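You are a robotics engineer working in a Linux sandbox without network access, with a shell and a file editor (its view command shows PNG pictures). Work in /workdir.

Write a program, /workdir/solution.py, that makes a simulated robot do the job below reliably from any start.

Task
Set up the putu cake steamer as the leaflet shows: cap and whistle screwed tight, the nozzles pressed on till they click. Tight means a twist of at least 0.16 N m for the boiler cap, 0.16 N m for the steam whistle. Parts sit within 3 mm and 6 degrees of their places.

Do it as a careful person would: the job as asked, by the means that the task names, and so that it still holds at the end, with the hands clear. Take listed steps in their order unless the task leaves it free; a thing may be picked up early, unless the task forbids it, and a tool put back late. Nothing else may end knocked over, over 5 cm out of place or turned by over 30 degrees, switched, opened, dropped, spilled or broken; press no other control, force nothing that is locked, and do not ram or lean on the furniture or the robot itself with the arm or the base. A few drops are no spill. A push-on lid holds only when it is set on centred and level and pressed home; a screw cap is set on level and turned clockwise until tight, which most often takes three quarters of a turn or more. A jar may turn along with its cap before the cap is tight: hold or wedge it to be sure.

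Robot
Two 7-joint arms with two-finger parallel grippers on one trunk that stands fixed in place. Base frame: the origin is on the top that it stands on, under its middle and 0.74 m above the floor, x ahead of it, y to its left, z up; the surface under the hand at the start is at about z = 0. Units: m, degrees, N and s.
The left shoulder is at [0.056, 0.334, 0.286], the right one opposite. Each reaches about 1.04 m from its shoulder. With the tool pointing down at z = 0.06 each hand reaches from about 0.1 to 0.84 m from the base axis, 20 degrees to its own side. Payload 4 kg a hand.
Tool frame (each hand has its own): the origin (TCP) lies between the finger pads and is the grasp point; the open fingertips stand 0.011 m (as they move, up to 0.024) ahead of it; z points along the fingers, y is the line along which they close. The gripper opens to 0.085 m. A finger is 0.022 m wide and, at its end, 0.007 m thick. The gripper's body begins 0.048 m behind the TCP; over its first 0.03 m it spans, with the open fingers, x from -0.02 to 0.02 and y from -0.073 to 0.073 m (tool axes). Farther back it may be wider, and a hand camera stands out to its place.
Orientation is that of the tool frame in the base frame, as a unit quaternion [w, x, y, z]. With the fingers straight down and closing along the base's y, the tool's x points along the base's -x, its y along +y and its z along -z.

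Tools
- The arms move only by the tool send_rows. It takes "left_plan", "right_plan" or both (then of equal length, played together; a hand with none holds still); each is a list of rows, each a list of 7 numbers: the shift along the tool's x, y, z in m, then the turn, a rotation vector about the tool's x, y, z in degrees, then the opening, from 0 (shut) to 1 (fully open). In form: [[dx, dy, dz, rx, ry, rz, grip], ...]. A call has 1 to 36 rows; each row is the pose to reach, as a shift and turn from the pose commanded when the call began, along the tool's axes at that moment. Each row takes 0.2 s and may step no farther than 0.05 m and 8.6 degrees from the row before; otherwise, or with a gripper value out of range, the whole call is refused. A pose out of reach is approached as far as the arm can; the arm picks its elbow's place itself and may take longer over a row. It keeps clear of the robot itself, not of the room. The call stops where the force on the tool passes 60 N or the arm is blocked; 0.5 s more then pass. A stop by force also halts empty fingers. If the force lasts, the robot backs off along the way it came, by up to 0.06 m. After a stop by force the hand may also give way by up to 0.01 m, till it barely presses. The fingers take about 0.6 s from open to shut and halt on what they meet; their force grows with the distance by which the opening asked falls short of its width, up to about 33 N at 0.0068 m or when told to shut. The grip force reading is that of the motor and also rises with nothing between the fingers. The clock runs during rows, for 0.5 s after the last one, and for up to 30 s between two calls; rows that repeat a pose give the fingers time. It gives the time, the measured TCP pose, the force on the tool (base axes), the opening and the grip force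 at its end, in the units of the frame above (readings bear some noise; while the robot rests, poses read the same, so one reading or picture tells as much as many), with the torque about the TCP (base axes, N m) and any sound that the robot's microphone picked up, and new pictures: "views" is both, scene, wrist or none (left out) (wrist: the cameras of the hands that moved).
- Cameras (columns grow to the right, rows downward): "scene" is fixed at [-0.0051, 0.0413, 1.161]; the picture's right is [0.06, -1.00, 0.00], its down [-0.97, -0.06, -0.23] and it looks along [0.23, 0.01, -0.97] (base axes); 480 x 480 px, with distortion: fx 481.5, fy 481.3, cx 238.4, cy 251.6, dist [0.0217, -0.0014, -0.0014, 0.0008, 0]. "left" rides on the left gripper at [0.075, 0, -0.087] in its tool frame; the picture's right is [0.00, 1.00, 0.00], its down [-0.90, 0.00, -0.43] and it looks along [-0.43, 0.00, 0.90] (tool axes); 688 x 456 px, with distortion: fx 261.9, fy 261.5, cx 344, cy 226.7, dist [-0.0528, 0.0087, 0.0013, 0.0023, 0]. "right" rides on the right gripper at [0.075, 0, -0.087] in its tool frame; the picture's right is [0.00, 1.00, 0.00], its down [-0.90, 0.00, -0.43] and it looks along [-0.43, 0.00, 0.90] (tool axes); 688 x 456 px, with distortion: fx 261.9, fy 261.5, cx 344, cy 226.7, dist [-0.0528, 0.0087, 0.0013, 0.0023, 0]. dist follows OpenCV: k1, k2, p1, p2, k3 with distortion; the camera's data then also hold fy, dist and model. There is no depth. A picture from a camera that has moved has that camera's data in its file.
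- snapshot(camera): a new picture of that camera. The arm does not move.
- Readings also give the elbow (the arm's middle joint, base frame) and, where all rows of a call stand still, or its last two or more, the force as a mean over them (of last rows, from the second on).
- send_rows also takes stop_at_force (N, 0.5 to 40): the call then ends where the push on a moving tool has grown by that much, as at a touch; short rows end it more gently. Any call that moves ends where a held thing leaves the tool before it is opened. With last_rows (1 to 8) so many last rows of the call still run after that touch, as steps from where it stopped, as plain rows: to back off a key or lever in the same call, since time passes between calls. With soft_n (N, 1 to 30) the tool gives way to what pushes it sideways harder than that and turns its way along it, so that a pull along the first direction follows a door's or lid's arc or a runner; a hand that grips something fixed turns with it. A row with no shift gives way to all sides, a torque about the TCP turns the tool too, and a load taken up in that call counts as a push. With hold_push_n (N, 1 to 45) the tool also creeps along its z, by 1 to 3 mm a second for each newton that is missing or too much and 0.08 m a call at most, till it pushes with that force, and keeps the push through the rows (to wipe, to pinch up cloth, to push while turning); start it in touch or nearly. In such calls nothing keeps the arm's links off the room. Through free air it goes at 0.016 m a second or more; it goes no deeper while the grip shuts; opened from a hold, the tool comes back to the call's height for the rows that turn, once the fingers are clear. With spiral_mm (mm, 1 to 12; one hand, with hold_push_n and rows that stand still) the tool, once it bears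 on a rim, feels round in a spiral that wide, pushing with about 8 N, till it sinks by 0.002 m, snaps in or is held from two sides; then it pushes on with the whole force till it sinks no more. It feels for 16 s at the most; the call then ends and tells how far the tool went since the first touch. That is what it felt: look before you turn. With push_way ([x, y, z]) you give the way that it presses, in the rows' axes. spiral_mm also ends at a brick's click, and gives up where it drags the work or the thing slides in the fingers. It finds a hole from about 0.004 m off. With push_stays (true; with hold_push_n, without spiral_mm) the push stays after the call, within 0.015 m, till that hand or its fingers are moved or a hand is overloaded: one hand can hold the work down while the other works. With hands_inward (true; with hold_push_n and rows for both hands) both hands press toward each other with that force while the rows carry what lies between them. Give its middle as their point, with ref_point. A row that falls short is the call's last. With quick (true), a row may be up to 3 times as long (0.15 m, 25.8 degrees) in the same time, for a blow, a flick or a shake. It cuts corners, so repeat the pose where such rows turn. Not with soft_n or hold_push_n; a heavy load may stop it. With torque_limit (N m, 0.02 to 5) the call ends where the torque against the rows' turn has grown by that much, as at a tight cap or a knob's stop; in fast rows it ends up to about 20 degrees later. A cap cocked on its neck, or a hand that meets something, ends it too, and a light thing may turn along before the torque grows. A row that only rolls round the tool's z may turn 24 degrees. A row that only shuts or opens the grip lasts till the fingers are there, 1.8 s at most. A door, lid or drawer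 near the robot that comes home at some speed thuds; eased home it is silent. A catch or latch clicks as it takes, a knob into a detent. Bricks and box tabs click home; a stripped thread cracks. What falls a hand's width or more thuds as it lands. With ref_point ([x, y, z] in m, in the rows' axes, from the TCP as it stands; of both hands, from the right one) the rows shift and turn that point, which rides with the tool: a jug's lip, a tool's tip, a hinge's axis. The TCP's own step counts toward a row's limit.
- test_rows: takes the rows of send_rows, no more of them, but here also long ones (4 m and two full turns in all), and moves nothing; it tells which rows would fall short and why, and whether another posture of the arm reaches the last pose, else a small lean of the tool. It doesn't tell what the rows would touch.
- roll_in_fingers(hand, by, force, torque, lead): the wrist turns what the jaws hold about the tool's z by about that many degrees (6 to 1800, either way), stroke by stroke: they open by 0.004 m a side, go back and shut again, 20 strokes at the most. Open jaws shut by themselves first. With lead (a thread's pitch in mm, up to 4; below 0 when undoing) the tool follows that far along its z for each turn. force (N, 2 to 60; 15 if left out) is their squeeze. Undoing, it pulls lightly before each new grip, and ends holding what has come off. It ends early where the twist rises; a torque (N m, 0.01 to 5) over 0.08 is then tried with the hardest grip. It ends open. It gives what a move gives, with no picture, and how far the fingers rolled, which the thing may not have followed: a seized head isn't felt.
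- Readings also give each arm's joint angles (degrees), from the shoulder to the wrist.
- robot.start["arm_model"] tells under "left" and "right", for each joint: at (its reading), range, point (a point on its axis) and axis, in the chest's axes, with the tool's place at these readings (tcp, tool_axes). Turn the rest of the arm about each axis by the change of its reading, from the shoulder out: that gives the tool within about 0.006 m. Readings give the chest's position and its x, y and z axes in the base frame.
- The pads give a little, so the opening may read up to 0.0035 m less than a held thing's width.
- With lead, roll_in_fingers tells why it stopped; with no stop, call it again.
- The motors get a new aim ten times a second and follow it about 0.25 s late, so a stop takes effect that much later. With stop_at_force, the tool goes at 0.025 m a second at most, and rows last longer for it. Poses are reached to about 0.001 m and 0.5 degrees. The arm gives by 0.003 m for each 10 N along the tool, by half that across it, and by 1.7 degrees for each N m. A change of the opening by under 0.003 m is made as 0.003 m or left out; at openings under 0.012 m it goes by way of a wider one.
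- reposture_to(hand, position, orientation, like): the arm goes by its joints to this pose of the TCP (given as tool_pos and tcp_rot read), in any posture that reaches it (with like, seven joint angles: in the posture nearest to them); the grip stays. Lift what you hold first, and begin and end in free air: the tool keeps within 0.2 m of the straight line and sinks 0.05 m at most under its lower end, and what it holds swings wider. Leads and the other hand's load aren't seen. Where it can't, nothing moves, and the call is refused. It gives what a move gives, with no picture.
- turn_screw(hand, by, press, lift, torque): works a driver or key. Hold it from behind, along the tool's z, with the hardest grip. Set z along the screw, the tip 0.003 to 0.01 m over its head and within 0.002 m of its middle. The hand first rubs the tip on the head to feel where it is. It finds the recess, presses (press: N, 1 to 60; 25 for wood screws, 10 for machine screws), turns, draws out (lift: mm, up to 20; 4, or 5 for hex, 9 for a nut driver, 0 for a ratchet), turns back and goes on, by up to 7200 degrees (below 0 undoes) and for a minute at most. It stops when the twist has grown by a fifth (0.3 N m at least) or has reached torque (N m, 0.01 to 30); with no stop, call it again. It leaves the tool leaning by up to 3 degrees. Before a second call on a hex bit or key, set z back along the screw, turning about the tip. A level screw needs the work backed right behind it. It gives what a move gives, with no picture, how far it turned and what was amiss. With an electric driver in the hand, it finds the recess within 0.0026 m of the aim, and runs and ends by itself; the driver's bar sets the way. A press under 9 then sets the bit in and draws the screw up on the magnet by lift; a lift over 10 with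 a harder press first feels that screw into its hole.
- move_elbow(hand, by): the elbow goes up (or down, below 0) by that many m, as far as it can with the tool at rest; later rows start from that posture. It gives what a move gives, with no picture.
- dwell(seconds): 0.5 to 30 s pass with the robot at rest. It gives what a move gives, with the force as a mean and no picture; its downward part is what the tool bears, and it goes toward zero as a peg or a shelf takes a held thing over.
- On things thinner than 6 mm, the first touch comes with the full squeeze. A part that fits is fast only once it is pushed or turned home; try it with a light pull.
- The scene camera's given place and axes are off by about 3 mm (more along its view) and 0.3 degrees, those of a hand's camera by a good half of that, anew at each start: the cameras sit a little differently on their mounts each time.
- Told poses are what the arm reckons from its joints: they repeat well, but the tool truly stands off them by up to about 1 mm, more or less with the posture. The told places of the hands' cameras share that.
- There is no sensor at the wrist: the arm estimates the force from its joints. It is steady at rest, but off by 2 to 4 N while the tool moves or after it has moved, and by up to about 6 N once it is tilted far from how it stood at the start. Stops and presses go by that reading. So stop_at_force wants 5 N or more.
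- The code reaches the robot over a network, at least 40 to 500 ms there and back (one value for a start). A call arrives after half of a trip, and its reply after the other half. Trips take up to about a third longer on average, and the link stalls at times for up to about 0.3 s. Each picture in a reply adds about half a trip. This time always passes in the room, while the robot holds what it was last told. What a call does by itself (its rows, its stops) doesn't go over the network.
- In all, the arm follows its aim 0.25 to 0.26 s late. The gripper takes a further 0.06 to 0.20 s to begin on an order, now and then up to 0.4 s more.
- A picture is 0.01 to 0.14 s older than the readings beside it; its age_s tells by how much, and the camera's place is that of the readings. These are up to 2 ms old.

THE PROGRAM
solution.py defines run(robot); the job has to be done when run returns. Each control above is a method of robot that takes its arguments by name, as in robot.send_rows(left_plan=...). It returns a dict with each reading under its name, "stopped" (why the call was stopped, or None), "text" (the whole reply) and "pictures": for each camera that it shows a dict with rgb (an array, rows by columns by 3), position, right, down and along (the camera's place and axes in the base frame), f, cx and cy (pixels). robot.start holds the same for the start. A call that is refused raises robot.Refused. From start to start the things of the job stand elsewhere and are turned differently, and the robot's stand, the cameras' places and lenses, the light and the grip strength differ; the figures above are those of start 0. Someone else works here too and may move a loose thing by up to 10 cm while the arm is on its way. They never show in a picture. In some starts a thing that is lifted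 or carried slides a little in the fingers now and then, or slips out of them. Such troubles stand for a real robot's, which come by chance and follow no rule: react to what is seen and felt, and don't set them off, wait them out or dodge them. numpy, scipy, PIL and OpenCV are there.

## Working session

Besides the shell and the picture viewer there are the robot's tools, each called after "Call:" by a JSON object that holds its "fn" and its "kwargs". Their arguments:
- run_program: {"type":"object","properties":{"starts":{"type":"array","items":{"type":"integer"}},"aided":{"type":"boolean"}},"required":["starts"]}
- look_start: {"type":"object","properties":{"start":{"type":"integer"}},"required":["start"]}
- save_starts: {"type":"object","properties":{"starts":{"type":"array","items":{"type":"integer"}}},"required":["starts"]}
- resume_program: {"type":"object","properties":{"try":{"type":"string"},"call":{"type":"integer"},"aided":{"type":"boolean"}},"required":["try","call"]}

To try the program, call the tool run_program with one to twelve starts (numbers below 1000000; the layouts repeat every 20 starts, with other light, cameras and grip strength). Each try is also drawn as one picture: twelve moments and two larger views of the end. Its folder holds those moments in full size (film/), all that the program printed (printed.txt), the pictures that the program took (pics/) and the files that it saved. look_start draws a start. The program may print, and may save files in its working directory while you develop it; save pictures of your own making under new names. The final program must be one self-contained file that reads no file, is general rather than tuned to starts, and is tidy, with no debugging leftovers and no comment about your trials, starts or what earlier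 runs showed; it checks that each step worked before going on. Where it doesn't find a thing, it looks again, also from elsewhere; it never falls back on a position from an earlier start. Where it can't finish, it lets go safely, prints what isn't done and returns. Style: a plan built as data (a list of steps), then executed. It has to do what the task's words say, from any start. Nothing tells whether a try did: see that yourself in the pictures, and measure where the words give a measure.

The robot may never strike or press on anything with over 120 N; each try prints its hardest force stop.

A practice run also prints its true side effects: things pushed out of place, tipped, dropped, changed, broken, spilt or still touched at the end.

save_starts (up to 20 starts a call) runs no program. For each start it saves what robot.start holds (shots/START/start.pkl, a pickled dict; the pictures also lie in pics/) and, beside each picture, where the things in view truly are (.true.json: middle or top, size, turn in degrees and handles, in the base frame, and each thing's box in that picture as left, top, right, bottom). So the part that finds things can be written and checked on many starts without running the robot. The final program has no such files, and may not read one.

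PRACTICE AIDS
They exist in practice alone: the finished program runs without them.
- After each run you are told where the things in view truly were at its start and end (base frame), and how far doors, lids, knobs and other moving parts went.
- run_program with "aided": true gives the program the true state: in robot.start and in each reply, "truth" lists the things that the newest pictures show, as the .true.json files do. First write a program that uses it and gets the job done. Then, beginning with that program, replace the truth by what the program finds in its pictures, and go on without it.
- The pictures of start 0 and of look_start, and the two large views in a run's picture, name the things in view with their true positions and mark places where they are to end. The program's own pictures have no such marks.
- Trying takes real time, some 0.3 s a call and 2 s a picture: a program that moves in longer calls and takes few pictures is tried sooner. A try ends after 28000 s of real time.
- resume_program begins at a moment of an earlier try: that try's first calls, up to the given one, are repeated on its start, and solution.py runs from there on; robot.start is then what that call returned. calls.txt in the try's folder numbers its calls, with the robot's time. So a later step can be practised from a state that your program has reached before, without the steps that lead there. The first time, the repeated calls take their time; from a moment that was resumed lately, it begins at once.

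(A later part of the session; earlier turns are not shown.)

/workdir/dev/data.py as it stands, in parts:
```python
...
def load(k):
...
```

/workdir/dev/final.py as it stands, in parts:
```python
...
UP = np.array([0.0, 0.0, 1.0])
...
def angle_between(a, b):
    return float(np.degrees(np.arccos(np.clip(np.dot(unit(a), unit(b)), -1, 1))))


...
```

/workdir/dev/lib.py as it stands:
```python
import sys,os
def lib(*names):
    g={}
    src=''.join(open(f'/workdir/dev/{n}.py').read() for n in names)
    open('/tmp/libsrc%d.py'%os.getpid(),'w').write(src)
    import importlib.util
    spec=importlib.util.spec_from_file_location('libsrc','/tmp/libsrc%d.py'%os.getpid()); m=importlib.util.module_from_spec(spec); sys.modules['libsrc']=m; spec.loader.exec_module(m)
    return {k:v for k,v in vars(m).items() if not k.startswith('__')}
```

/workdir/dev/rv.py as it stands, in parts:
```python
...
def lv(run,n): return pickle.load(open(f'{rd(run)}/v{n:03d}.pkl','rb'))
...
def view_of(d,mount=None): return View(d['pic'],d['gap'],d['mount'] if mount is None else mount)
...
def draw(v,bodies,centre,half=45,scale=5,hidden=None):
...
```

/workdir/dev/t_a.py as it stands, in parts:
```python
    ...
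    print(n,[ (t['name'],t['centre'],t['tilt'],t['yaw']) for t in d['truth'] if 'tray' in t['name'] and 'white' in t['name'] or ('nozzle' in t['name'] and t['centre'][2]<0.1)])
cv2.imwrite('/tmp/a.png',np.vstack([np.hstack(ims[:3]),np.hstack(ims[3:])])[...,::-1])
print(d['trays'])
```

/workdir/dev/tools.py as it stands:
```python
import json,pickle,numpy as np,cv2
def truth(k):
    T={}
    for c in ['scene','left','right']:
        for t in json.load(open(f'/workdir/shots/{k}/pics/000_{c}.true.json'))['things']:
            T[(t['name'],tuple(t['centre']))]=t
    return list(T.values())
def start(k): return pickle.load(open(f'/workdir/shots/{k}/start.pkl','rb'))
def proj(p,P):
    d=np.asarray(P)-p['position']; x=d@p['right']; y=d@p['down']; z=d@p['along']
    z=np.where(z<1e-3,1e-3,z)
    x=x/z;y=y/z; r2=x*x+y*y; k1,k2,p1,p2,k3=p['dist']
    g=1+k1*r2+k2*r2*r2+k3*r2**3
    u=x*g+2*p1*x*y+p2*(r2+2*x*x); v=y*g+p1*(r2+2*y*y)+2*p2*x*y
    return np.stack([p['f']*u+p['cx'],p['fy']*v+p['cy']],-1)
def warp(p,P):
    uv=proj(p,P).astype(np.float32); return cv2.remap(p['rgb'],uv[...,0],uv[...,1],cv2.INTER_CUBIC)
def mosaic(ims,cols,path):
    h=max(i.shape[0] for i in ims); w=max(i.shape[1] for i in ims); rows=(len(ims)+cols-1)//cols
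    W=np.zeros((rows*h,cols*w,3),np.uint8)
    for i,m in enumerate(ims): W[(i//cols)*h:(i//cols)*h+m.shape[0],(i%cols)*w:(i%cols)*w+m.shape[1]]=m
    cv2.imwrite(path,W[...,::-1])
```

View /workdir/runs/028_start27/film.png

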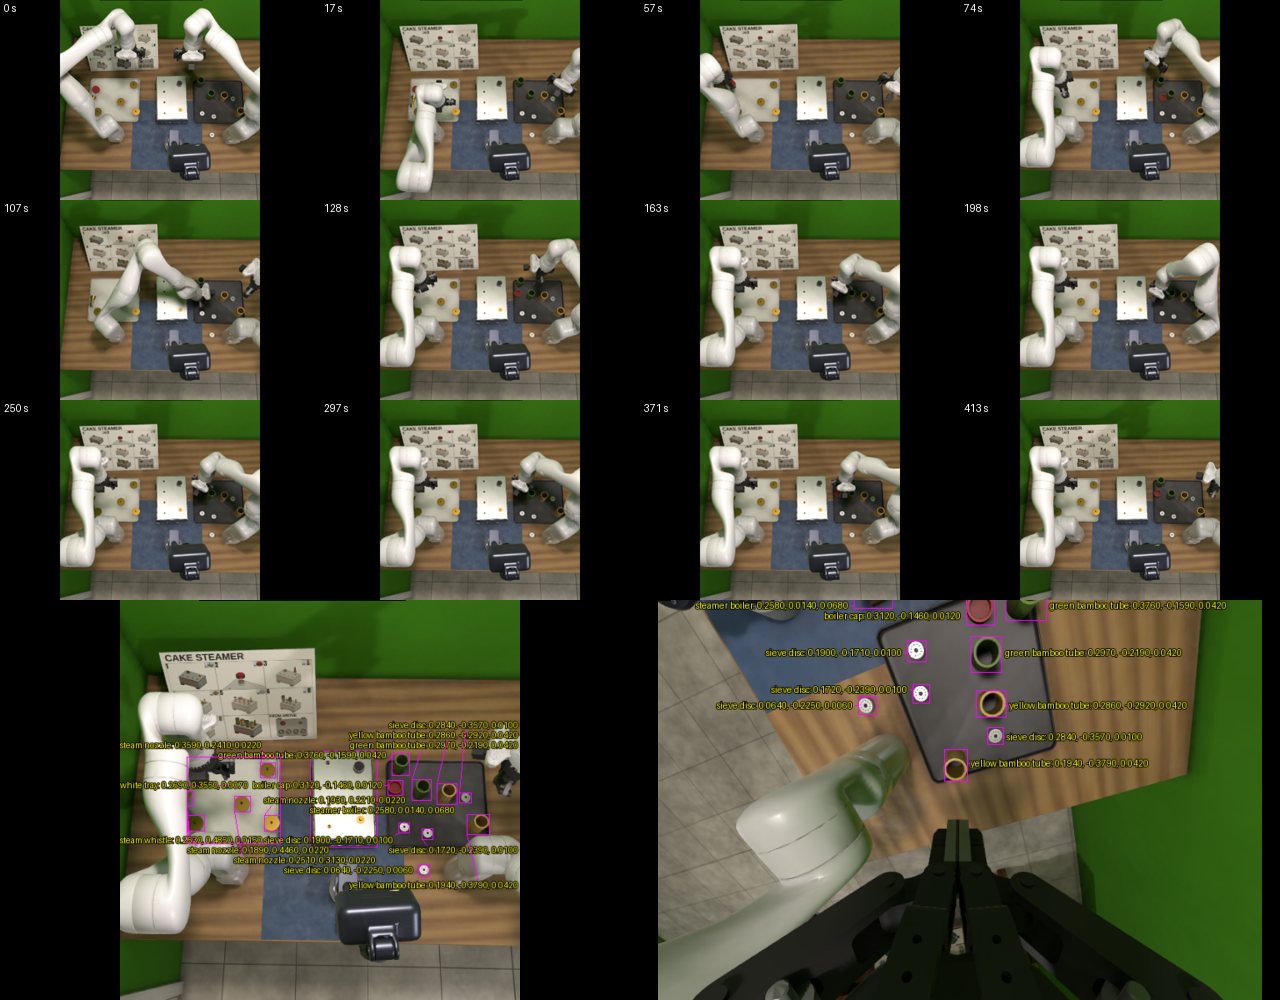

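```bash
cd /workdir/runs && grep -v "^ *[0-9.]* #[0-9]*     " 028_start38/log.txt | grep -v "examine\|boiler \[" | cut -c1-210 | sed -n 6,90p | grep -v " look "; echo; grep -v "^ *[0-9.]* #[0-9]*     " 028_start23/log.txt | grep -v "examine\|boiler \[\| look " | cut -c1-210 | grep -A14 "INJECT" | tail -22 | head -16
```

```text
  12.9 #10 survey cpu 18.4 14 things [[0.51, 0.56, -4.24, -0.03, -0.2, 0.01], [1.83, -0.66, -2.96, 0.04, 0.01, -0.05]]
  12.9 #10 way left cost 1.8 yaw 60 lean 12 [0.3746, 0.292, 0.0304]  boiler cap o=[375.1, 293.0, 3.8] a=[-0.003, -0.016, 1.0] TRUE err=[0.1, -0.2, 0.1] tilt=0 yaw=-4.0 cpu 0.9
  37.3 #14 way left cost 1.0 yaw 60 lean 12 [0.3746, 0.2919, 0.0306]  boiler cap o=[375.0, 292.7, 4.0] a=[0.0, 0.0, 1.0] TRUE err=[0.0, -0.3, 0.2] tilt=0 yaw=-4.0 cpu 0.9
  49.0 #19 took boiler cap o=[-6.1, 0.0, 25.6] a=[0.209, -0.0, -0.978]
  49.0 #19 way left cost 0.9 yaw 45 lean 12 [0.3869, 0.0576, 0.1543]    cpu 0.0
  51.7 #21 INJECT carry boiler cap [0.4131, 0.2063, 0.1829]
  54.1 #23 FAIL put the boiler cap slipped out of the fingers
  62.8 #32 confirm True 2 refuted []
  62.8 #32 FIND boiler cap ('boiler cap o=[419.1, 260.1, 10.2] a=[-0.123, 0.353, 0.927]', 22, 'TRUE err=[-0.9, 0.0, 5.8] tilt=180 yaw=3.0') cpu 3
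  62.8 #32 way left cost 2.1 yaw 15 lean 0 [0.4181, 0.263, 0.0356]  boiler cap o=[419.1, 260.1, 10.2] a=[-0.123, 0.353, 0.927] TRUE err=[-0.9, 0.0, 5.8] tilt=180 yaw=3.0 cpu 0.8
  69.4 #35 way left cost 20.0 yaw -88 lean 41 [0.4158, 0.2589, 0.0326]  boiler cap o=[416.3, 266.5, 25.6] a=[0.111, -0.364, -0.925] TRUE err=[-1.8, 0.5, 6.0] tilt=180 yaw=3.0 cpu 0.4
  69.4 #35 way left cost 22.7 yaw 30 lean 0 [0.4172, 0.2636, 0.0564]  boiler cap o=[416.3, 266.5, 25.6] a=[0.111, -0.364, -0.925] TRUE err=[-1.8, 0.5, 6.0] tilt=180 yaw=3.0 cpu 20.4
 116.6 #42 took boiler cap o=[0.1, -0.0, 12.4] a=[-0.885, -0.0, 0.465]
 116.6 #42 way left cost 10.9 yaw -103 lean -28 [0.3768, -0.0037, 0.1476] shelf   cpu 1.2
 128.4 #49 aim offset [0.0535, 0.1134, 0.0]  TRUE err=[1.3, 4.9, 1.8] tilt=111 yaw=-19.0
 128.4 #49 way left cost 10.6 yaw -103 lean -28 [0.3754, -0.0045, 0.1475] shelf   cpu 1.2
 140.1 #54 way left cost 5.7 yaw -103 lean 24 [0.3723, -0.018, 0.1516]  boiler cap o=[374.1, -10.0, 136.4] a=[-0.228, -0.974, 0.0] TRUE err=[8.3, 28.0, 13.4] tilt=180 yaw=-16.0 cpu 1.0
 161.5 #66 confirm True 2 refuted []
 161.5 #66 FIND boiler cap ('boiler cap o=[366.4, -47.3, 120.4] a=[-0.272, 0.274, 0.923]', 23, 'TRUE err=[0.1, 0.9, 5.0] tilt=180 yaw=-16.0') cpu 3
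 161.5 #66 way left cost 1.7 yaw -105 lean -14 [0.3639, -0.0462, 0.1466]  boiler cap o=[366.4, -47.3, 120.4] a=[-0.272, 0.274, 0.923] TRUE err=[0.1, 0.9, 5.0] tilt=180 yaw=-16.0 cpu 0.9
 168.1 #69 way right cost 13.3 yaw -42 lean 40 [0.3708, -0.0468, 0.1426]  boiler cap o=[365.2, -41.8, 135.4] a=[0.287, -0.26, -0.922] TRUE err=[3.6, 2.1, 4.8] tilt=180 yaw=-16.0 cpu 2.9
 178.5 #73 way right cost 12.3 yaw -48 lean 40 [0.3674, -0.049, 0.1422]  boiler cap o=[362.4, -43.3, 135.0] a=[0.266, -0.296, -0.917] TRUE err=[0.6, 0.2, 4.4] tilt=180 yaw=-16.0 cpu 2.8
 192.1 #78 took boiler cap o=[1.2, 0.0, 10.3] a=[-0.895, 0.0, 0.446]
 192.1 #78 way right cost 11.1 yaw 12 lean -26 [0.3607, -0.0205, 0.1462] shelf   cpu 1.2
 200.1 #83 aim offset [0.4236, 0.3004, 0.0]  TRUE err=[-2.5, -0.7, 1.4] tilt=113 yaw=70.0
 200.1 #83 way right cost 10.0 yaw 12 lean -26 [0.3617, -0.0192, 0.1468] shelf   cpu 1.3
 211.8 #88 way left cost 5.3 yaw -168 lean -40 [0.3773, -0.0159, 0.1516]  boiler cap o=[365.2, -18.5, 137.0] a=[0.978, 0.209, -0.0] TRUE err=[-24.8, -5.7, 14.0] tilt=180 yaw=46.0 cpu 1.2
 237.7 #101 confirm True 2 refuted []
 237.7 #101 FIND boiler cap ('boiler cap o=[399.1, -11.1, 115.7] a=[0.007, 0.004, 1.0]', 0, 'TRUE err=[1.1, -0.1, 1.0] tilt=180 yaw=46.0') cpu 3
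 237.7 #101 way right cost 1.4 yaw -75 lean 0 [0.3991, -0.0111, 0.1417]  boiler cap o=[399.1, -11.1, 115.7] a=[0.007, 0.004, 1.0] TRUE err=[1.1, -0.1, 1.0] tilt=180 yaw=46.0 cpu 1.0
 247.7 #105 way right cost 14.5 yaw -30 lean 55 [0.4088, -0.0174, 0.1387]  boiler cap o=[399.0, -11.7, 131.5] a=[-0.0, -0.0, -1.0] TRUE err=[1.0, -0.7, 0.3] tilt=180 yaw=46.0 cpu 1.5
 264.7 #112 took boiler cap o=[0.2, 0.0, 13.1] a=[-0.818, -0.0, 0.575]
 264.7 #112 way right cost 11.4 yaw 0 lean -35 [0.3576, -0.0167, 0.1478] shelf   cpu 1.4
 270.1 #113 INJECT carry boiler cap [0.3708, -0.019, 0.3692]
 272.5 #115 FAIL put the boiler cap slipped out of the fingers
 287.3 #125 confirm True 2 refuted []
 287.3 #125 FIND boiler cap ('boiler cap o=[517.3, -20.1, 6.8] a=[-0.256, 0.282, 0.925]', 22, 'TRUE err=[0.2, 0.2, 6.5] tilt=180 yaw=120.0') cpu 3
 287.3 #125 way left cost 1.7 yaw 135 lean 0 [0.5152, -0.0179, 0.0322]  boiler cap o=[517.3, -20.1, 6.8] a=[-0.256, 0.282, 0.925] TRUE err=[0.2, 0.2, 6.5] tilt=180 yaw=120.0 cpu 0.9
 293.6 #128 way left cost 0.9 yaw 135 lean 0 [0.5175, -0.0202, 0.0257]  boiler cap o=[517.6, -20.2, -0.3] a=[-0.009, 0.005, 1.0] TRUE err=[2.5, -2.2, -0.0] tilt=180 yaw=120.0 cpu 0.9
 305.4 #133 took boiler cap o=[0.5, -0.0, 25.9] a=[-0.01, 0.0, -1.0]
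 305.4 #133 way left cost 0.8 yaw 105 lean -1 [0.3872, 0.0587, 0.1544]    cpu 0.0
 309.8 #137 aim offset [0.0331, -0.1077, 0.0]  TRUE err=[1.3, -3.0, -0.0] tilt=179 yaw=90.0
 309.8 #137 way left cost 0.0 yaw 105 lean -1 [0.3858, 0.0578, 0.1539]    cpu 0.0
 332.7 #142 FAIL put the boiler cap on the neck did not go home
 332.7 #142 way left cost 6.8 yaw 105 lean -1 [0.3719, -0.0174, 0.1409] shelf   cpu 1.2
 337.6 #147 aim offset [-0.0248, -0.3865, 0.0] UNSURE TRUE err=[0.7, -3.5, 0.1] tilt=179 yaw=90.0
 337.6 #147 way left cost 6.8 yaw 105 lean -1 [0.3723, -0.0175, 0.1407] shelf   cpu 1.2
 349.9 #152 way left cost 0.9 yaw 105 lean 0 [0.3723, -0.0177, 0.1408]  boiler cap o=[372.3, -17.7, 114.8] a=[0.0, -0.0, 1.0] TRUE err=[0.3, -2.7, 0.1] tilt=180 yaw=90.0 cpu 1.0
 352.7 #155 way right cost 16.2 yaw -60 lean 55 [0.3781, -0.0286, 0.1387]  boiler cap o=[372.5, -18.8, 131.5] a=[0.0, 0.0, -1.0] TRUE err=[0.5, -3.8, 0.2] tilt=180 yaw=90.0 cpu 1.7
 352.7 #155 way left cost 23.3 yaw 90 lean 0 [0.3645, -0.0188, 0.154]  boiler cap o=[372.5, -18.8, 131.5] a=[0.0, 0.0, -1.0] TRUE err=[0.5, -3.8, 0.2] tilt=180 yaw=90.0 cpu 27.2
 389.4 #159 way right cost 15.0 yaw -60 lean 55 [0.3788, -0.0246, 0.1387]  boiler cap o=[373.2, -14.8, 131.5] a=[0.0, -0.0, -1.0] TRUE err=[1.2, 0.2, 0.2] tilt=180 yaw=90.0 cpu 1.6

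1110.3 #457 FAIL take the sieve disc slipped out of the fingers
1119.7 #466 confirm True 3 refuted []
1119.7 #466 FIND sieve disc ('sieve disc o=[311.0, -440.5, 3.9] a=[0.01, -0.0, 1.0]', 1, 'TRUE err=[-0.9, -1.5, -0.6] tilt=0 yaw=164.0') cpu 4
1119.7 #466 way right cost 2.3 yaw -90 lean 12 [0.3111, -0.4401, 0.0305]  sieve disc o=[311.0, -440.5, 3.9] a=[0.01, -0.0, 1.0] TRUE err=[-0.9, -1.5, -0.6] tilt=0 yaw=164.0 cpu 0.7
1127.2 #469 way right cost 1.5 yaw -90 lean 12 [0.3113, -0.44, 0.0307]  sieve disc o=[311.3, -440.4, 4.0] a=[-0.0, -0.0, 1.0] TRUE err=[-0.7, -1.4, -0.5] tilt=0 yaw=164.0 cpu 0.7
1139.6 #474 took sieve disc o=[-6.1, -0.0, 26.1] a=[0.208, 0.0, -0.978]
1139.6 #474 way right cost 1.1 yaw -60 lean 12 [0.2884, -0.1011, 0.1639]    cpu 0.1
1143.3 #476 INJECT carry sieve disc [0.3448, -0.2201, 0.2128]
1145.9 #478 FAIL put the sieve disc slipped out of the fingers
1155.8 #487 confirm True 3 refuted []
1155.8 #487 FIND sieve disc ('sieve disc o=[350.1, -230.6, 3.7] a=[0.01, 0.002, 1.0]', 1, 'TRUE err=[-0.9, -0.6, -0.8] tilt=0 yaw=-170.0') cpu 3
1155.8 #487 no way 0.3
1155.8 #487 no way 0.8
1155.8 #487 FAIL take no hand can take the sieve disc
1155.8 #487 no way 0.3
1155.8 #487 no way 0.7
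```

```bash
cd /workdir/runs && grep -v "^ *[0-9.]* #[0-9]*     " 028_start31/log.txt | grep -v "examine\|boiler \[\| look " | cut -c1-190 | awk '/INJECT.*disc/{p=1} p' | grep -v "no way" | head -120 | cut -c1-170
```

```text
 658.8 #234 INJECT carry sieve disc [0.367, -0.0888, 0.2625]
 661.4 #236 FAIL put the sieve disc slipped out of the fingers
 673.6 #245 confirm True 6 refuted []
 673.6 #245 FIND sieve disc ('sieve disc o=[376.7, -108.0, 4.2] a=[0.004, 0.007, 1.0]', 0, 'TRUE err=[0.7, 0.1, -0.3] tilt=0 yaw=3.0') cpu 3
 673.6 #245 way left cost 2.4 yaw 90 lean 0 [0.3767, -0.108, 0.0292]  sieve disc o=[376.7, -108.0, 4.2] a=[0.004, 0.007, 1.0] TRUE err=[0.7, 0.1, -0.3] tilt=0 yaw=3.0 cpu
 684.7 #249 way left cost 1.5 yaw 90 lean 0 [0.3748, -0.1068, 0.029]  sieve disc o=[374.8, -106.8, 4.0] a=[0.0, -0.0, 1.0] TRUE err=[-1.2, 1.2, -0.5] tilt=0 yaw=3.0 cpu 0
 696.5 #254 took sieve disc o=[-0.1, 0.0, 25.2] a=[0.001, 0.0, -1.0]
 696.5 #254 way left cost 0.9 yaw 75 lean 0 [0.2988, 0.1763, 0.162]    cpu 0.0
 702.6 #257 INJECT carry sieve disc [0.3634, 0.1502, 0.2951]
 704.9 #259 FAIL put the sieve disc slipped out of the fingers
 714.8 #268 confirm False 5 refuted [[0.341, 0.12, 0.121]]
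 718.1 #270 confirm False 5 refuted [[0.341, 0.12, 0.121]]
 720.7 #272 confirm False 5 refuted [[0.341, 0.12, 0.121]]
 727.3 #278 confirm False 6 refuted [[0.341, 0.12, 0.121], [0.294, 0.2, 0.121]]
 729.6 #280 confirm False 5 refuted [[0.341, 0.12, 0.121], [0.294, 0.2, 0.121]]
 732.8 #282 confirm False 4 refuted [[0.341, 0.12, 0.121], [0.294, 0.2, 0.121]]
 735.3 #284 confirm False 5 refuted [[0.341, 0.12, 0.121], [0.294, 0.2, 0.121]]
 738.6 #286 confirm False 5 refuted [[0.341, 0.12, 0.121], [0.294, 0.2, 0.121]]
 741.1 #288 confirm False 4 refuted [[0.341, 0.12, 0.121], [0.294, 0.2, 0.121]]
 744.4 #290 confirm False 4 refuted [[0.341, 0.12, 0.121], [0.294, 0.2, 0.121]]
 748.4 #293 confirm False 4 refuted [[0.341, 0.12, 0.121], [0.294, 0.2, 0.121]]
 752.0 #295 confirm False 5 refuted [[0.341, 0.12, 0.121], [0.294, 0.2, 0.121]]
 755.9 #297 confirm False 5 refuted [[0.341, 0.12, 0.121], [0.294, 0.2, 0.121]]
 759.5 #299 confirm False 6 refuted [[0.341, 0.12, 0.121], [0.294, 0.2, 0.121]]
 773.0 #307 confirm False 11 refuted [[0.341, 0.12, 0.121], [0.294, 0.2, 0.121], [0.347, 0.124, 0.148], [0.486, 0.237, 0.029]]
 782.0 #311 confirm False 15 refuted [[0.341, 0.12, 0.121], [0.294, 0.2, 0.121], [0.347, 0.124, 0.148], [0.486, 0.237, 0.029], [0.485, 0.298, 0.032]]
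 799.8 #319 confirm False 26 refuted [[0.341, 0.12, 0.121], [0.294, 0.2, 0.121], [0.347, 0.124, 0.148], [0.486, 0.237, 0.029], [0.485, 0.298, 0.032], [0.132, -0.139, 0.02
 809.6 #323 confirm False 11 refuted [[0.341, 0.12, 0.121], [0.294, 0.2, 0.121], [0.347, 0.124, 0.148], [0.486, 0.237, 0.029], [0.485, 0.298, 0.032], [0.132, -0.139, 0.02
 809.6 #323 confirm False 15 refuted [[0.341, 0.12, 0.121], [0.294, 0.2, 0.121], [0.347, 0.124, 0.148], [0.486, 0.237, 0.029], [0.485, 0.298, 0.032], [0.132, -0.139, 0.02
 828.2 #331 confirm False 31 refuted [[0.341, 0.12, 0.121], [0.294, 0.2, 0.121], [0.347, 0.124, 0.148], [0.486, 0.237, 0.029], [0.485, 0.298, 0.032], [0.132, -0.139, 0.02
 837.0 #335 confirm False 16 refuted [[0.341, 0.12, 0.121], [0.294, 0.2, 0.121], [0.347, 0.124, 0.148], [0.486, 0.237, 0.029], [0.485, 0.298, 0.032], [0.132, -0.139, 0.02
 846.6 #339 confirm False 19 refuted [[0.341, 0.12, 0.121], [0.294, 0.2, 0.121], [0.347, 0.124, 0.148], [0.486, 0.237, 0.029], [0.485, 0.298, 0.032], [0.132, -0.139, 0.02
 865.2 #347 confirm False 12 refuted [[0.341, 0.12, 0.121], [0.294, 0.2, 0.121], [0.347, 0.124, 0.148], [0.486, 0.237, 0.029], [0.485, 0.298, 0.032], [0.132, -0.139, 0.02
 876.8 #352 confirm False 14 refuted [[0.341, 0.12, 0.121], [0.294, 0.2, 0.121], [0.347, 0.124, 0.148], [0.486, 0.237, 0.029], [0.485, 0.298, 0.032], [0.132, -0.139, 0.02
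 876.8 #352 confirm False 16 refuted [[0.341, 0.12, 0.121], [0.294, 0.2, 0.121], [0.347, 0.124, 0.148], [0.486, 0.237, 0.029], [0.485, 0.298, 0.032], [0.132, -0.139, 0.02
 896.7 #360 confirm False 19 refuted [[0.341, 0.12, 0.121], [0.294, 0.2, 0.121], [0.347, 0.124, 0.148], [0.486, 0.237, 0.029], [0.485, 0.298, 0.032], [0.132, -0.139, 0.02
 922.9 #370 confirm False 14 refuted [[0.341, 0.12, 0.121], [0.294, 0.2, 0.121], [0.347, 0.124, 0.148], [0.486, 0.237, 0.029], [0.485, 0.298, 0.032], [0.132, -0.139, 0.02
 934.8 #374 confirm False 20 refuted [[0.341, 0.12, 0.121], [0.294, 0.2, 0.121], [0.347, 0.124, 0.148], [0.486, 0.237, 0.029], [0.485, 0.298, 0.032], [0.132, -0.139, 0.02
 934.8 #374 FIND sieve disc False cpu 94
 934.8 #374 way left cost 3.0 yaw 150 lean 12 [0.2431, -0.1505, 0.0302]  sieve disc o=[242.7, -150.3, 3.6] a=[0.001, 0.007, 1.0] TRUE err=[0.7, -0.2, -0.9] tilt=0 yaw=28.
 947.5 #379 way left cost 2.0 yaw 150 lean 12 [0.2402, -0.151, 0.0307]  sieve disc o=[239.8, -150.7, 4.0] a=[0.0, 0.0, 1.0] TRUE err=[-2.2, -0.7, -0.5] tilt=0 yaw=28.0 cp
 959.5 #384 took sieve disc o=[-5.9, 0.0, 26.2] a=[0.212, 0.0, -0.977]
 959.5 #384 way left cost 1.0 yaw -135 lean 12 [0.299, 0.1765, 0.1637]    cpu 0.1
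 965.4 #388 aim offset [0.1268, 0.0925, 0.0]  TRUE err=[-1.8, -1.6, -0.6] tilt=0 yaw=103.0
 965.4 #388 way left cost 0.8 yaw -135 lean 12 [0.2982, 0.1769, 0.1637]    cpu 0.1
 975.2 #394 check ok [-0.1858, 0.6038, 0.0181] 1.6 TRUE err=[-1.2, -0.6, 0.5] tilt=0 yaw=103.0
 975.2 #394 DONE sieve disc on the stub 1
 978.4 #398 check ok [0.0764, 0.1901, 0.1015] 3.1 TRUE err=[-0.8, -1.2, 0.2] tilt=0 yaw=103.0
 978.4 #398 looked over
 978.4 #398 way left cost 2.6 yaw -150 lean -14 [0.119, -0.156, 0.0263]  sieve disc o=[119.4, -155.8, -0.5] a=[0.0, 0.007, 1.0] TRUE err=[0.4, 0.2, -1.0] tilt=0 yaw=-17.0
 984.6 #402 way left cost 1.8 yaw -150 lean -14 [0.1171, -0.1567, 0.0269]  sieve disc o=[117.5, -156.5, -0.0] a=[-0.0, -0.0, 1.0] TRUE err=[-1.5, -0.5, -0.5] tilt=0 yaw=-
 996.4 #407 took sieve disc o=[7.5, -0.0, 26.3] a=[-0.243, 0.0, -0.97]
 996.4 #407 way left cost 0.9 yaw -120 lean -14 [0.2975, 0.1138, 0.1639]    cpu 0.1
1001.2 #411 aim offset [0.0688, -0.1388, 0.0]  TRUE err=[-0.3, -0.6, -0.3] tilt=0 yaw=13.0
1001.2 #411 way left cost 0.1 yaw -120 lean -14 [0.2976, 0.114, 0.164]    cpu 0.1
1010.6 #417 check ok [0.1363, 0.5761, -0.1739] 3.3 TRUE err=[-0.5, -0.5, 0.1] tilt=0 yaw=13.0
1010.6 #417 DONE sieve disc on the stub 2
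1010.6 #417 way left cost 4.0 yaw -135 lean -28 [0.1042, -0.2269, 0.027]  sieve disc o=[101.2, -230.0, -0.2] a=[-0.007, 0.01, 1.0] TRUE err=[1.1, 0.0, -0.7] tilt=0 yaw=-1
1014.9 #420 way left cost 3.2 yaw -135 lean -28 [0.1014, -0.2278, 0.0274]  sieve disc o=[98.3, -230.8, -0.0] a=[-0.0, -0.0, 1.0] TRUE err=[-1.7, -0.8, -0.5] tilt=0 yaw=-1
1026.2 #425 took sieve disc o=[9.2, -0.0, 26.4] a=[-0.467, 0.0, -0.884]
1026.2 #425 way left cost 1.2 yaw -105 lean -28 [0.2993, 0.0569, 0.1645]    cpu 0.1
1030.4 #428 aim offset [0.0307, -0.0463, 0.0]  TRUE err=[-0.4, -1.3, -0.2] tilt=0 yaw=-85.0
1030.4 #428 way left cost 0.4 yaw -105 lean -28 [0.2995, 0.0571, 0.1645]    cpu 0.0
1040.0 #434 check ok [-0.173, 0.3312, -0.0979] 3.1 TRUE err=[-0.8, -0.6, 0.4] tilt=0 yaw=-86.0
1040.0 #434 DONE sieve disc on the stub 3
1055.6 #443 confirm False 1 refuted [[0.299, -0.008, 0.142]]
1059.1 #445 confirm False 2 refuted [[0.299, -0.008, 0.142]]
1061.9 #447 confirm False 4 refuted [[0.299, -0.008, 0.142]]
1069.5 #453 confirm True 2 refuted [[0.299, -0.008, 0.142]]
1069.5 #453 FIND sieve disc ('sieve disc o=[340.2, 119.2, 114.5] a=[-0.024, 0.014, 1.0]', 2, 'TRUE err=[-0.9, -0.7, -1.0] tilt=180 yaw=-83.0') cpu 6
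1069.5 #453 way left cost 2.4 yaw 180 lean 0 [0.3401, 0.1193, 0.1395]  sieve disc o=[340.2, 119.2, 114.5] a=[-0.024, 0.014, 1.0] TRUE err=[-0.9, -0.7, -1.0] tilt=180 yaw=
1078.1 #457 way left cost 19.8 yaw 30 lean 45 [0.3492, 0.1244, 0.1409]  sieve disc o=[340.3, 119.3, 126.0] a=[-0.0, -0.0, -1.0] TRUE err=[-0.7, -0.7, -0.5] tilt=180 yaw=-
1078.1 #457 way left cost 25.9 yaw 180 lean 0 [0.3483, 0.1193, 0.15]  sieve disc o=[340.3, 119.3, 126.0] a=[-0.0, -0.0, -1.0] TRUE err=[-0.7, -0.7, -0.5] tilt=180 yaw=-83
1117.8 #463 INJECT lift sieve disc [0.3495, 0.125, 0.2359]
1120.2 #465 FAIL take the sieve disc slipped out of the fingers
1125.9 #470 confirm False 3 refuted []
1132.4 #476 confirm True 3 refuted []
1132.4 #476 FIND sieve disc ('sieve disc o=[342.2, 119.7, 120.6] a=[-0.362, 0.102, 0.927]', 22, 'TRUE err=[-0.8, -0.8, 4.7] tilt=180 yaw=-71.0') cpu 4
1132.4 #476 way left cost 2.3 yaw 0 lean -14 [0.3411, 0.1201, 0.146]  sieve disc o=[342.2, 119.7, 120.6] a=[-0.362, 0.102, 0.927] TRUE err=[-0.8, -0.8, 4.7] tilt=180 yaw=
1139.7 #479 way left cost 17.3 yaw 0 lean 33 [0.344, 0.1215, 0.1459]  sieve disc o=[337.6, 120.2, 130.7] a=[0.361, -0.096, -0.927] TRUE err=[-1.4, -1.3, 4.6] tilt=180 yaw
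1139.7 #479 way left cost 24.4 yaw 0 lean -15 [0.344, 0.1197, 0.1624]  sieve disc o=[337.6, 120.2, 130.7] a=[0.361, -0.096, -0.927] TRUE err=[-1.4, -1.3, 4.6] tilt=180 ya
1182.0 #485 took sieve disc o=[-2.6, -0.0, 16.3] a=[-0.808, 0.0, 0.589]
1182.0 #485 way left cost 12.6 yaw 0 lean -36 [0.3534, 0.0837, 0.1416] shelf   cpu 1.7
1193.3 #491 aim offset [0.0185, 0.068, 0.0]  TRUE err=[-5.3, -0.1, 0.7] tilt=111 yaw=-79.0
1193.3 #491 way left cost 12.2 yaw 0 lean -36 [0.3533, 0.0837, 0.1412] shelf   cpu 1.8
1206.8 #496 way right cost 6.1 yaw 0 lean 32 [0.3746, 0.0836, 0.1475]  sieve disc o=[364.9, 83.6, 129.5] a=[1.0, -0.008, 0.0] TRUE err=[-19.6, -2.4, 8.5] tilt=180 yaw=-70
1226.6 #504 confirm False 1 refuted []
1233.3 #510 confirm False 2 refuted [[0.389, 0.086, 0.12]]
1237.3 #512 confirm False 1 refuted [[0.389, 0.086, 0.12]]
1240.0 #514 confirm False 1 refuted [[0.389, 0.086, 0.12]]
1242.7 #516 confirm False 1 refuted [[0.389, 0.086, 0.12]]
1247.4 #519 confirm False 1 refuted [[0.389, 0.086, 0.12]]
1250.7 #521 confirm False 4 refuted [[0.389, 0.086, 0.12]]
1254.4 #523 confirm False 3 refuted [[0.389, 0.086, 0.12]]
1257.3 #525 confirm False 2 refuted [[0.389, 0.086, 0.12]]
1260.5 #527 confirm False 1 refuted [[0.389, 0.086, 0.12]]
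1263.8 #529 confirm False 1 refuted [[0.389, 0.086, 0.12]]
1267.4 #531 confirm False 3 refuted [[0.389, 0.086, 0.12]]
1271.2 #533 confirm False 4 refuted [[0.389, 0.086, 0.12]]
1273.9 #535 confirm False 2 refuted [[0.389, 0.086, 0.12]]
1288.5 #543 confirm False 13 refuted [[0.389, 0.086, 0.12], [0.306, 0.114, 0.151], [0.305, 0.055, 0.151]]
1298.7 #547 confirm False 13 refuted [[0.389, 0.086, 0.12], [0.306, 0.114, 0.151], [0.305, 0.055, 0.151], [0.382, 0.092, 0.148]]
1310.5 #551 confirm False 10 refuted [[0.389, 0.086, 0.12], [0.306, 0.114, 0.151], [0.305, 0.055, 0.151], [0.382, 0.092, 0.148], [0.482, 0.256, 0.032]]
1328.0 #559 confirm False 19 refuted [[0.389, 0.086, 0.12], [0.306, 0.114, 0.151], [0.305, 0.055, 0.151], [0.382, 0.092, 0.148], [0.482, 0.256, 0.032], [0.3, 0.182, 0.151
1328.0 #559 confirm False 9 refuted [[0.389, 0.086, 0.12], [0.306, 0.114, 0.151], [0.305, 0.055, 0.151], [0.382, 0.092, 0.148], [0.482, 0.256, 0.032], [0.3, 0.182, 0.151]
1349.3 #567 confirm False 18 refuted [[0.389, 0.086, 0.12], [0.306, 0.114, 0.151], [0.305, 0.055, 0.151], [0.382, 0.092, 0.148], [0.482, 0.256, 0.032], [0.3, 0.182, 0.151
1349.3 #567 confirm False 11 refuted [[0.389, 0.086, 0.12], [0.306, 0.114, 0.151], [0.305, 0.055, 0.151], [0.382, 0.092, 0.148], [0.482, 0.256, 0.032], [0.3, 0.182, 0.151
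1365.5 #571 confirm False 22 refuted [[0.389, 0.086, 0.12], [0.306, 0.114, 0.151], [0.305, 0.055, 0.151], [0.382, 0.092, 0.148], [0.482, 0.256, 0.032], [0.3, 0.182, 0.151
1386.5 #579 confirm False 12 refuted [[0.389, 0.086, 0.12], [0.306, 0.114, 0.151], [0.305, 0.055, 0.151], [0.382, 0.092, 0.148], [0.482, 0.256, 0.032], [0.3, 0.182, 0.151
1386.5 #579 confirm False 8 refuted [[0.389, 0.086, 0.12], [0.306, 0.114, 0.151], [0.305, 0.055, 0.151], [0.382, 0.092, 0.148], [0.482, 0.256, 0.032], [0.3, 0.182, 0.151]
1386.5 #579 confirm False 9 refuted [[0.389, 0.086, 0.12], [0.306, 0.114, 0.151], [0.305, 0.055, 0.151], [0.382, 0.092, 0.148], [0.482, 0.256, 0.032], [0.3, 0.182, 0.151]
1408.1 #583 confirm False 18 refuted [[0.389, 0.086, 0.12], [0.306, 0.114, 0.151], [0.305, 0.055, 0.151], [0.382, 0.092, 0.148], [0.482, 0.256, 0.032], [0.3, 0.182, 0.151
1426.6 #591 confirm False 18 refuted [[0.389, 0.086, 0.12], [0.306, 0.114, 0.151], [0.305, 0.055, 0.151], [0.382, 0.092, 0.148], [0.482, 0.256, 0.032], [0.3, 0.182, 0.151
1426.6 #591 confirm False 14 refuted [[0.389, 0.086, 0.12], [0.306, 0.114, 0.151], [0.305, 0.055, 0.151], [0.382, 0.092, 0.148], [0.482, 0.256, 0.032], [0.3, 0.182, 0.151
1426.6 #591 FIND sieve disc False cpu 107
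1436.2 #593 confirm False 1 refuted []
1443.5 #599 confirm True 2 refuted []
1443.5 #599 FIND sieve disc ('sieve disc o=[389.1, 87.3, 121.2] a=[-0.04, -0.385, 0.922]', 23, 'TRUE err=[-1.1, -0.9, 5.3] tilt=180 yaw=-70.0') cpu 3
1443.5 #599 way left cost 1.5 yaw 75 lean 0 [0.3889, 0.0855, 0.1458]  sieve disc o=[389.1, 87.3, 121.2] a=[-0.04, -0.385, 0.922] TRUE err=[-1.1, -0.9, 5.3] tilt=180 yaw=-
1451.5 #603 way left cost 13.5 yaw 84 lean 40 [0.391, 0.0915, 0.1436]  sieve disc o=[390.1, 82.8, 131.4] a=[0.038, 0.383, -0.923] TRUE err=[0.3, -1.1, 5.3] tilt=180 yaw=-
```

```bash
cd /workdir/dev && export OMP_NUM_THREADS=1 && cat > t_inv.py <<'E'
from rv import *
import sys,os
cases=[]
for r in sorted(glob.glob('/workdir/runs/02[78]_start*')):
    run=r.split('/')[-1]
    for f in sorted(glob.glob(r+'/v*.pkl')):
        d=pickle.load(open(f,'rb'))
        for t in d['truth'] or []:
            if t['name'] in('boiler cap','sieve disc') and t['tilt']>15:
                c=np.array(t['centre']); eye=np.array(d['pic']['position'])
                if d['held'] and np.linalg.norm(eye-c)<0.17: continue
                if angle_between(eye-c,UP)<50: cases.append((run,int(f[-7:-4]),t['name'],c,t['tilt'],np.linalg.norm(eye-c)))
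pickle.dump(cases,open('/tmp/inv.pkl','wb'))
import collections
g=collections.OrderedDict()
for c in cases: g.setdefault((c[0],c[2],tuple(np.round(c[3],2)),round(c[4]/10)*10),[]).append(c)
for k,v in g.items(): print(k[0],k[1],v[0][3],v[0][4],len(v),[c[1] for c in v][:8])
E
python t_inv.py
```

```text
027_start29 boiler cap [0.437 0.189 0.008] 180 4 [13, 14, 15, 16]
028_start27 boiler cap [ 0.286 -0.177  0.012] 180 5 [8, 9, 10, 11, 12]
028_start27 boiler cap [ 0.312 -0.146  0.012] 180 25 [14, 15, 16, 17, 18, 19, 20, 21]
028_start31 sieve disc [0.341 0.12  0.121] 180 52 [49, 50, 51, 52, 53, 54, 55, 56]
028_start31 sieve disc [0.39  0.086 0.121] 180 118 [135, 136, 137, 138, 139, 140, 141, 142]
028_start31 sieve disc [0.37  0.087 0.121] 180 1 [304]
028_start36 boiler cap [ 0.312 -0.016  0.008] 180 4 [8, 9, 10, 11]
028_start36 boiler cap [0.342 0.016 0.008] 180 5 [13, 14, 15, 16, 17]
028_start38 boiler cap [0.419 0.263 0.012] 180 4 [8, 9, 10, 11]
028_start38 boiler cap [ 0.364 -0.046  0.123] 180 6 [15, 16, 17, 18, 19, 20]
028_start38 boiler cap [ 0.398 -0.011  0.123] 180 5 [23, 24, 25, 26, 27]
028_start38 boiler cap [ 0.515 -0.018  0.008] 180 4 [29, 30, 31, 32]
028_start38 boiler cap [ 0.372 -0.015  0.123] 180 2 [37, 38]
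028_start38 boiler cap [ 0.44  -0.372  0.026] 90 25 [40, 41, 42, 45, 46, 47, 50, 51]
```

```bash
cd /workdir/dev && export OMP_NUM_THREADS=1 && cat > t_inv2.py <<'E'
from rv import *
cases=pickle.load(open('/tmp/inv.pkl','rb'))
pick=[('027_start29',13),('027_start29',16),('028_start27',9),('028_start27',12),('028_start38',10),('028_start38',17),('028_start38',32),('028_start38',26),
('028_start31',49),('028_start31',50),('028_start31',51),('028_start31',135),('028_start31',137),('028_start31',138),('028_start31',304),('028_start31',140),
('028_start38',40),('028_start38',41),('028_start38',42),('028_start38',45),('028_start38',46),('028_start38',47),('028_start38',50),('028_start38',51)]
ims=[]
for run,n in pick:
    c=[c for c in cases if c[0]==run and c[1]==n][0]; v=view_of(lv(run,n))
    half=int(np.clip(0.04*262/c[5],20,60))
    im=cv2.resize(draw(v,[],c[3],half=half,scale=4),(240,240)); cv2.putText(im,f'{run[-2:]}/{n} {c[5]:.2f}',(2,14),0,0.5,(255,0,255),1); ims.append(im)
cv2.imwrite('/tmp/a.png',np.vstack([np.hstack(ims[i:i+8]) for i in (0,8,16)])[...,::-1])
E
python t_inv2.py
```

```text
(no output)
```

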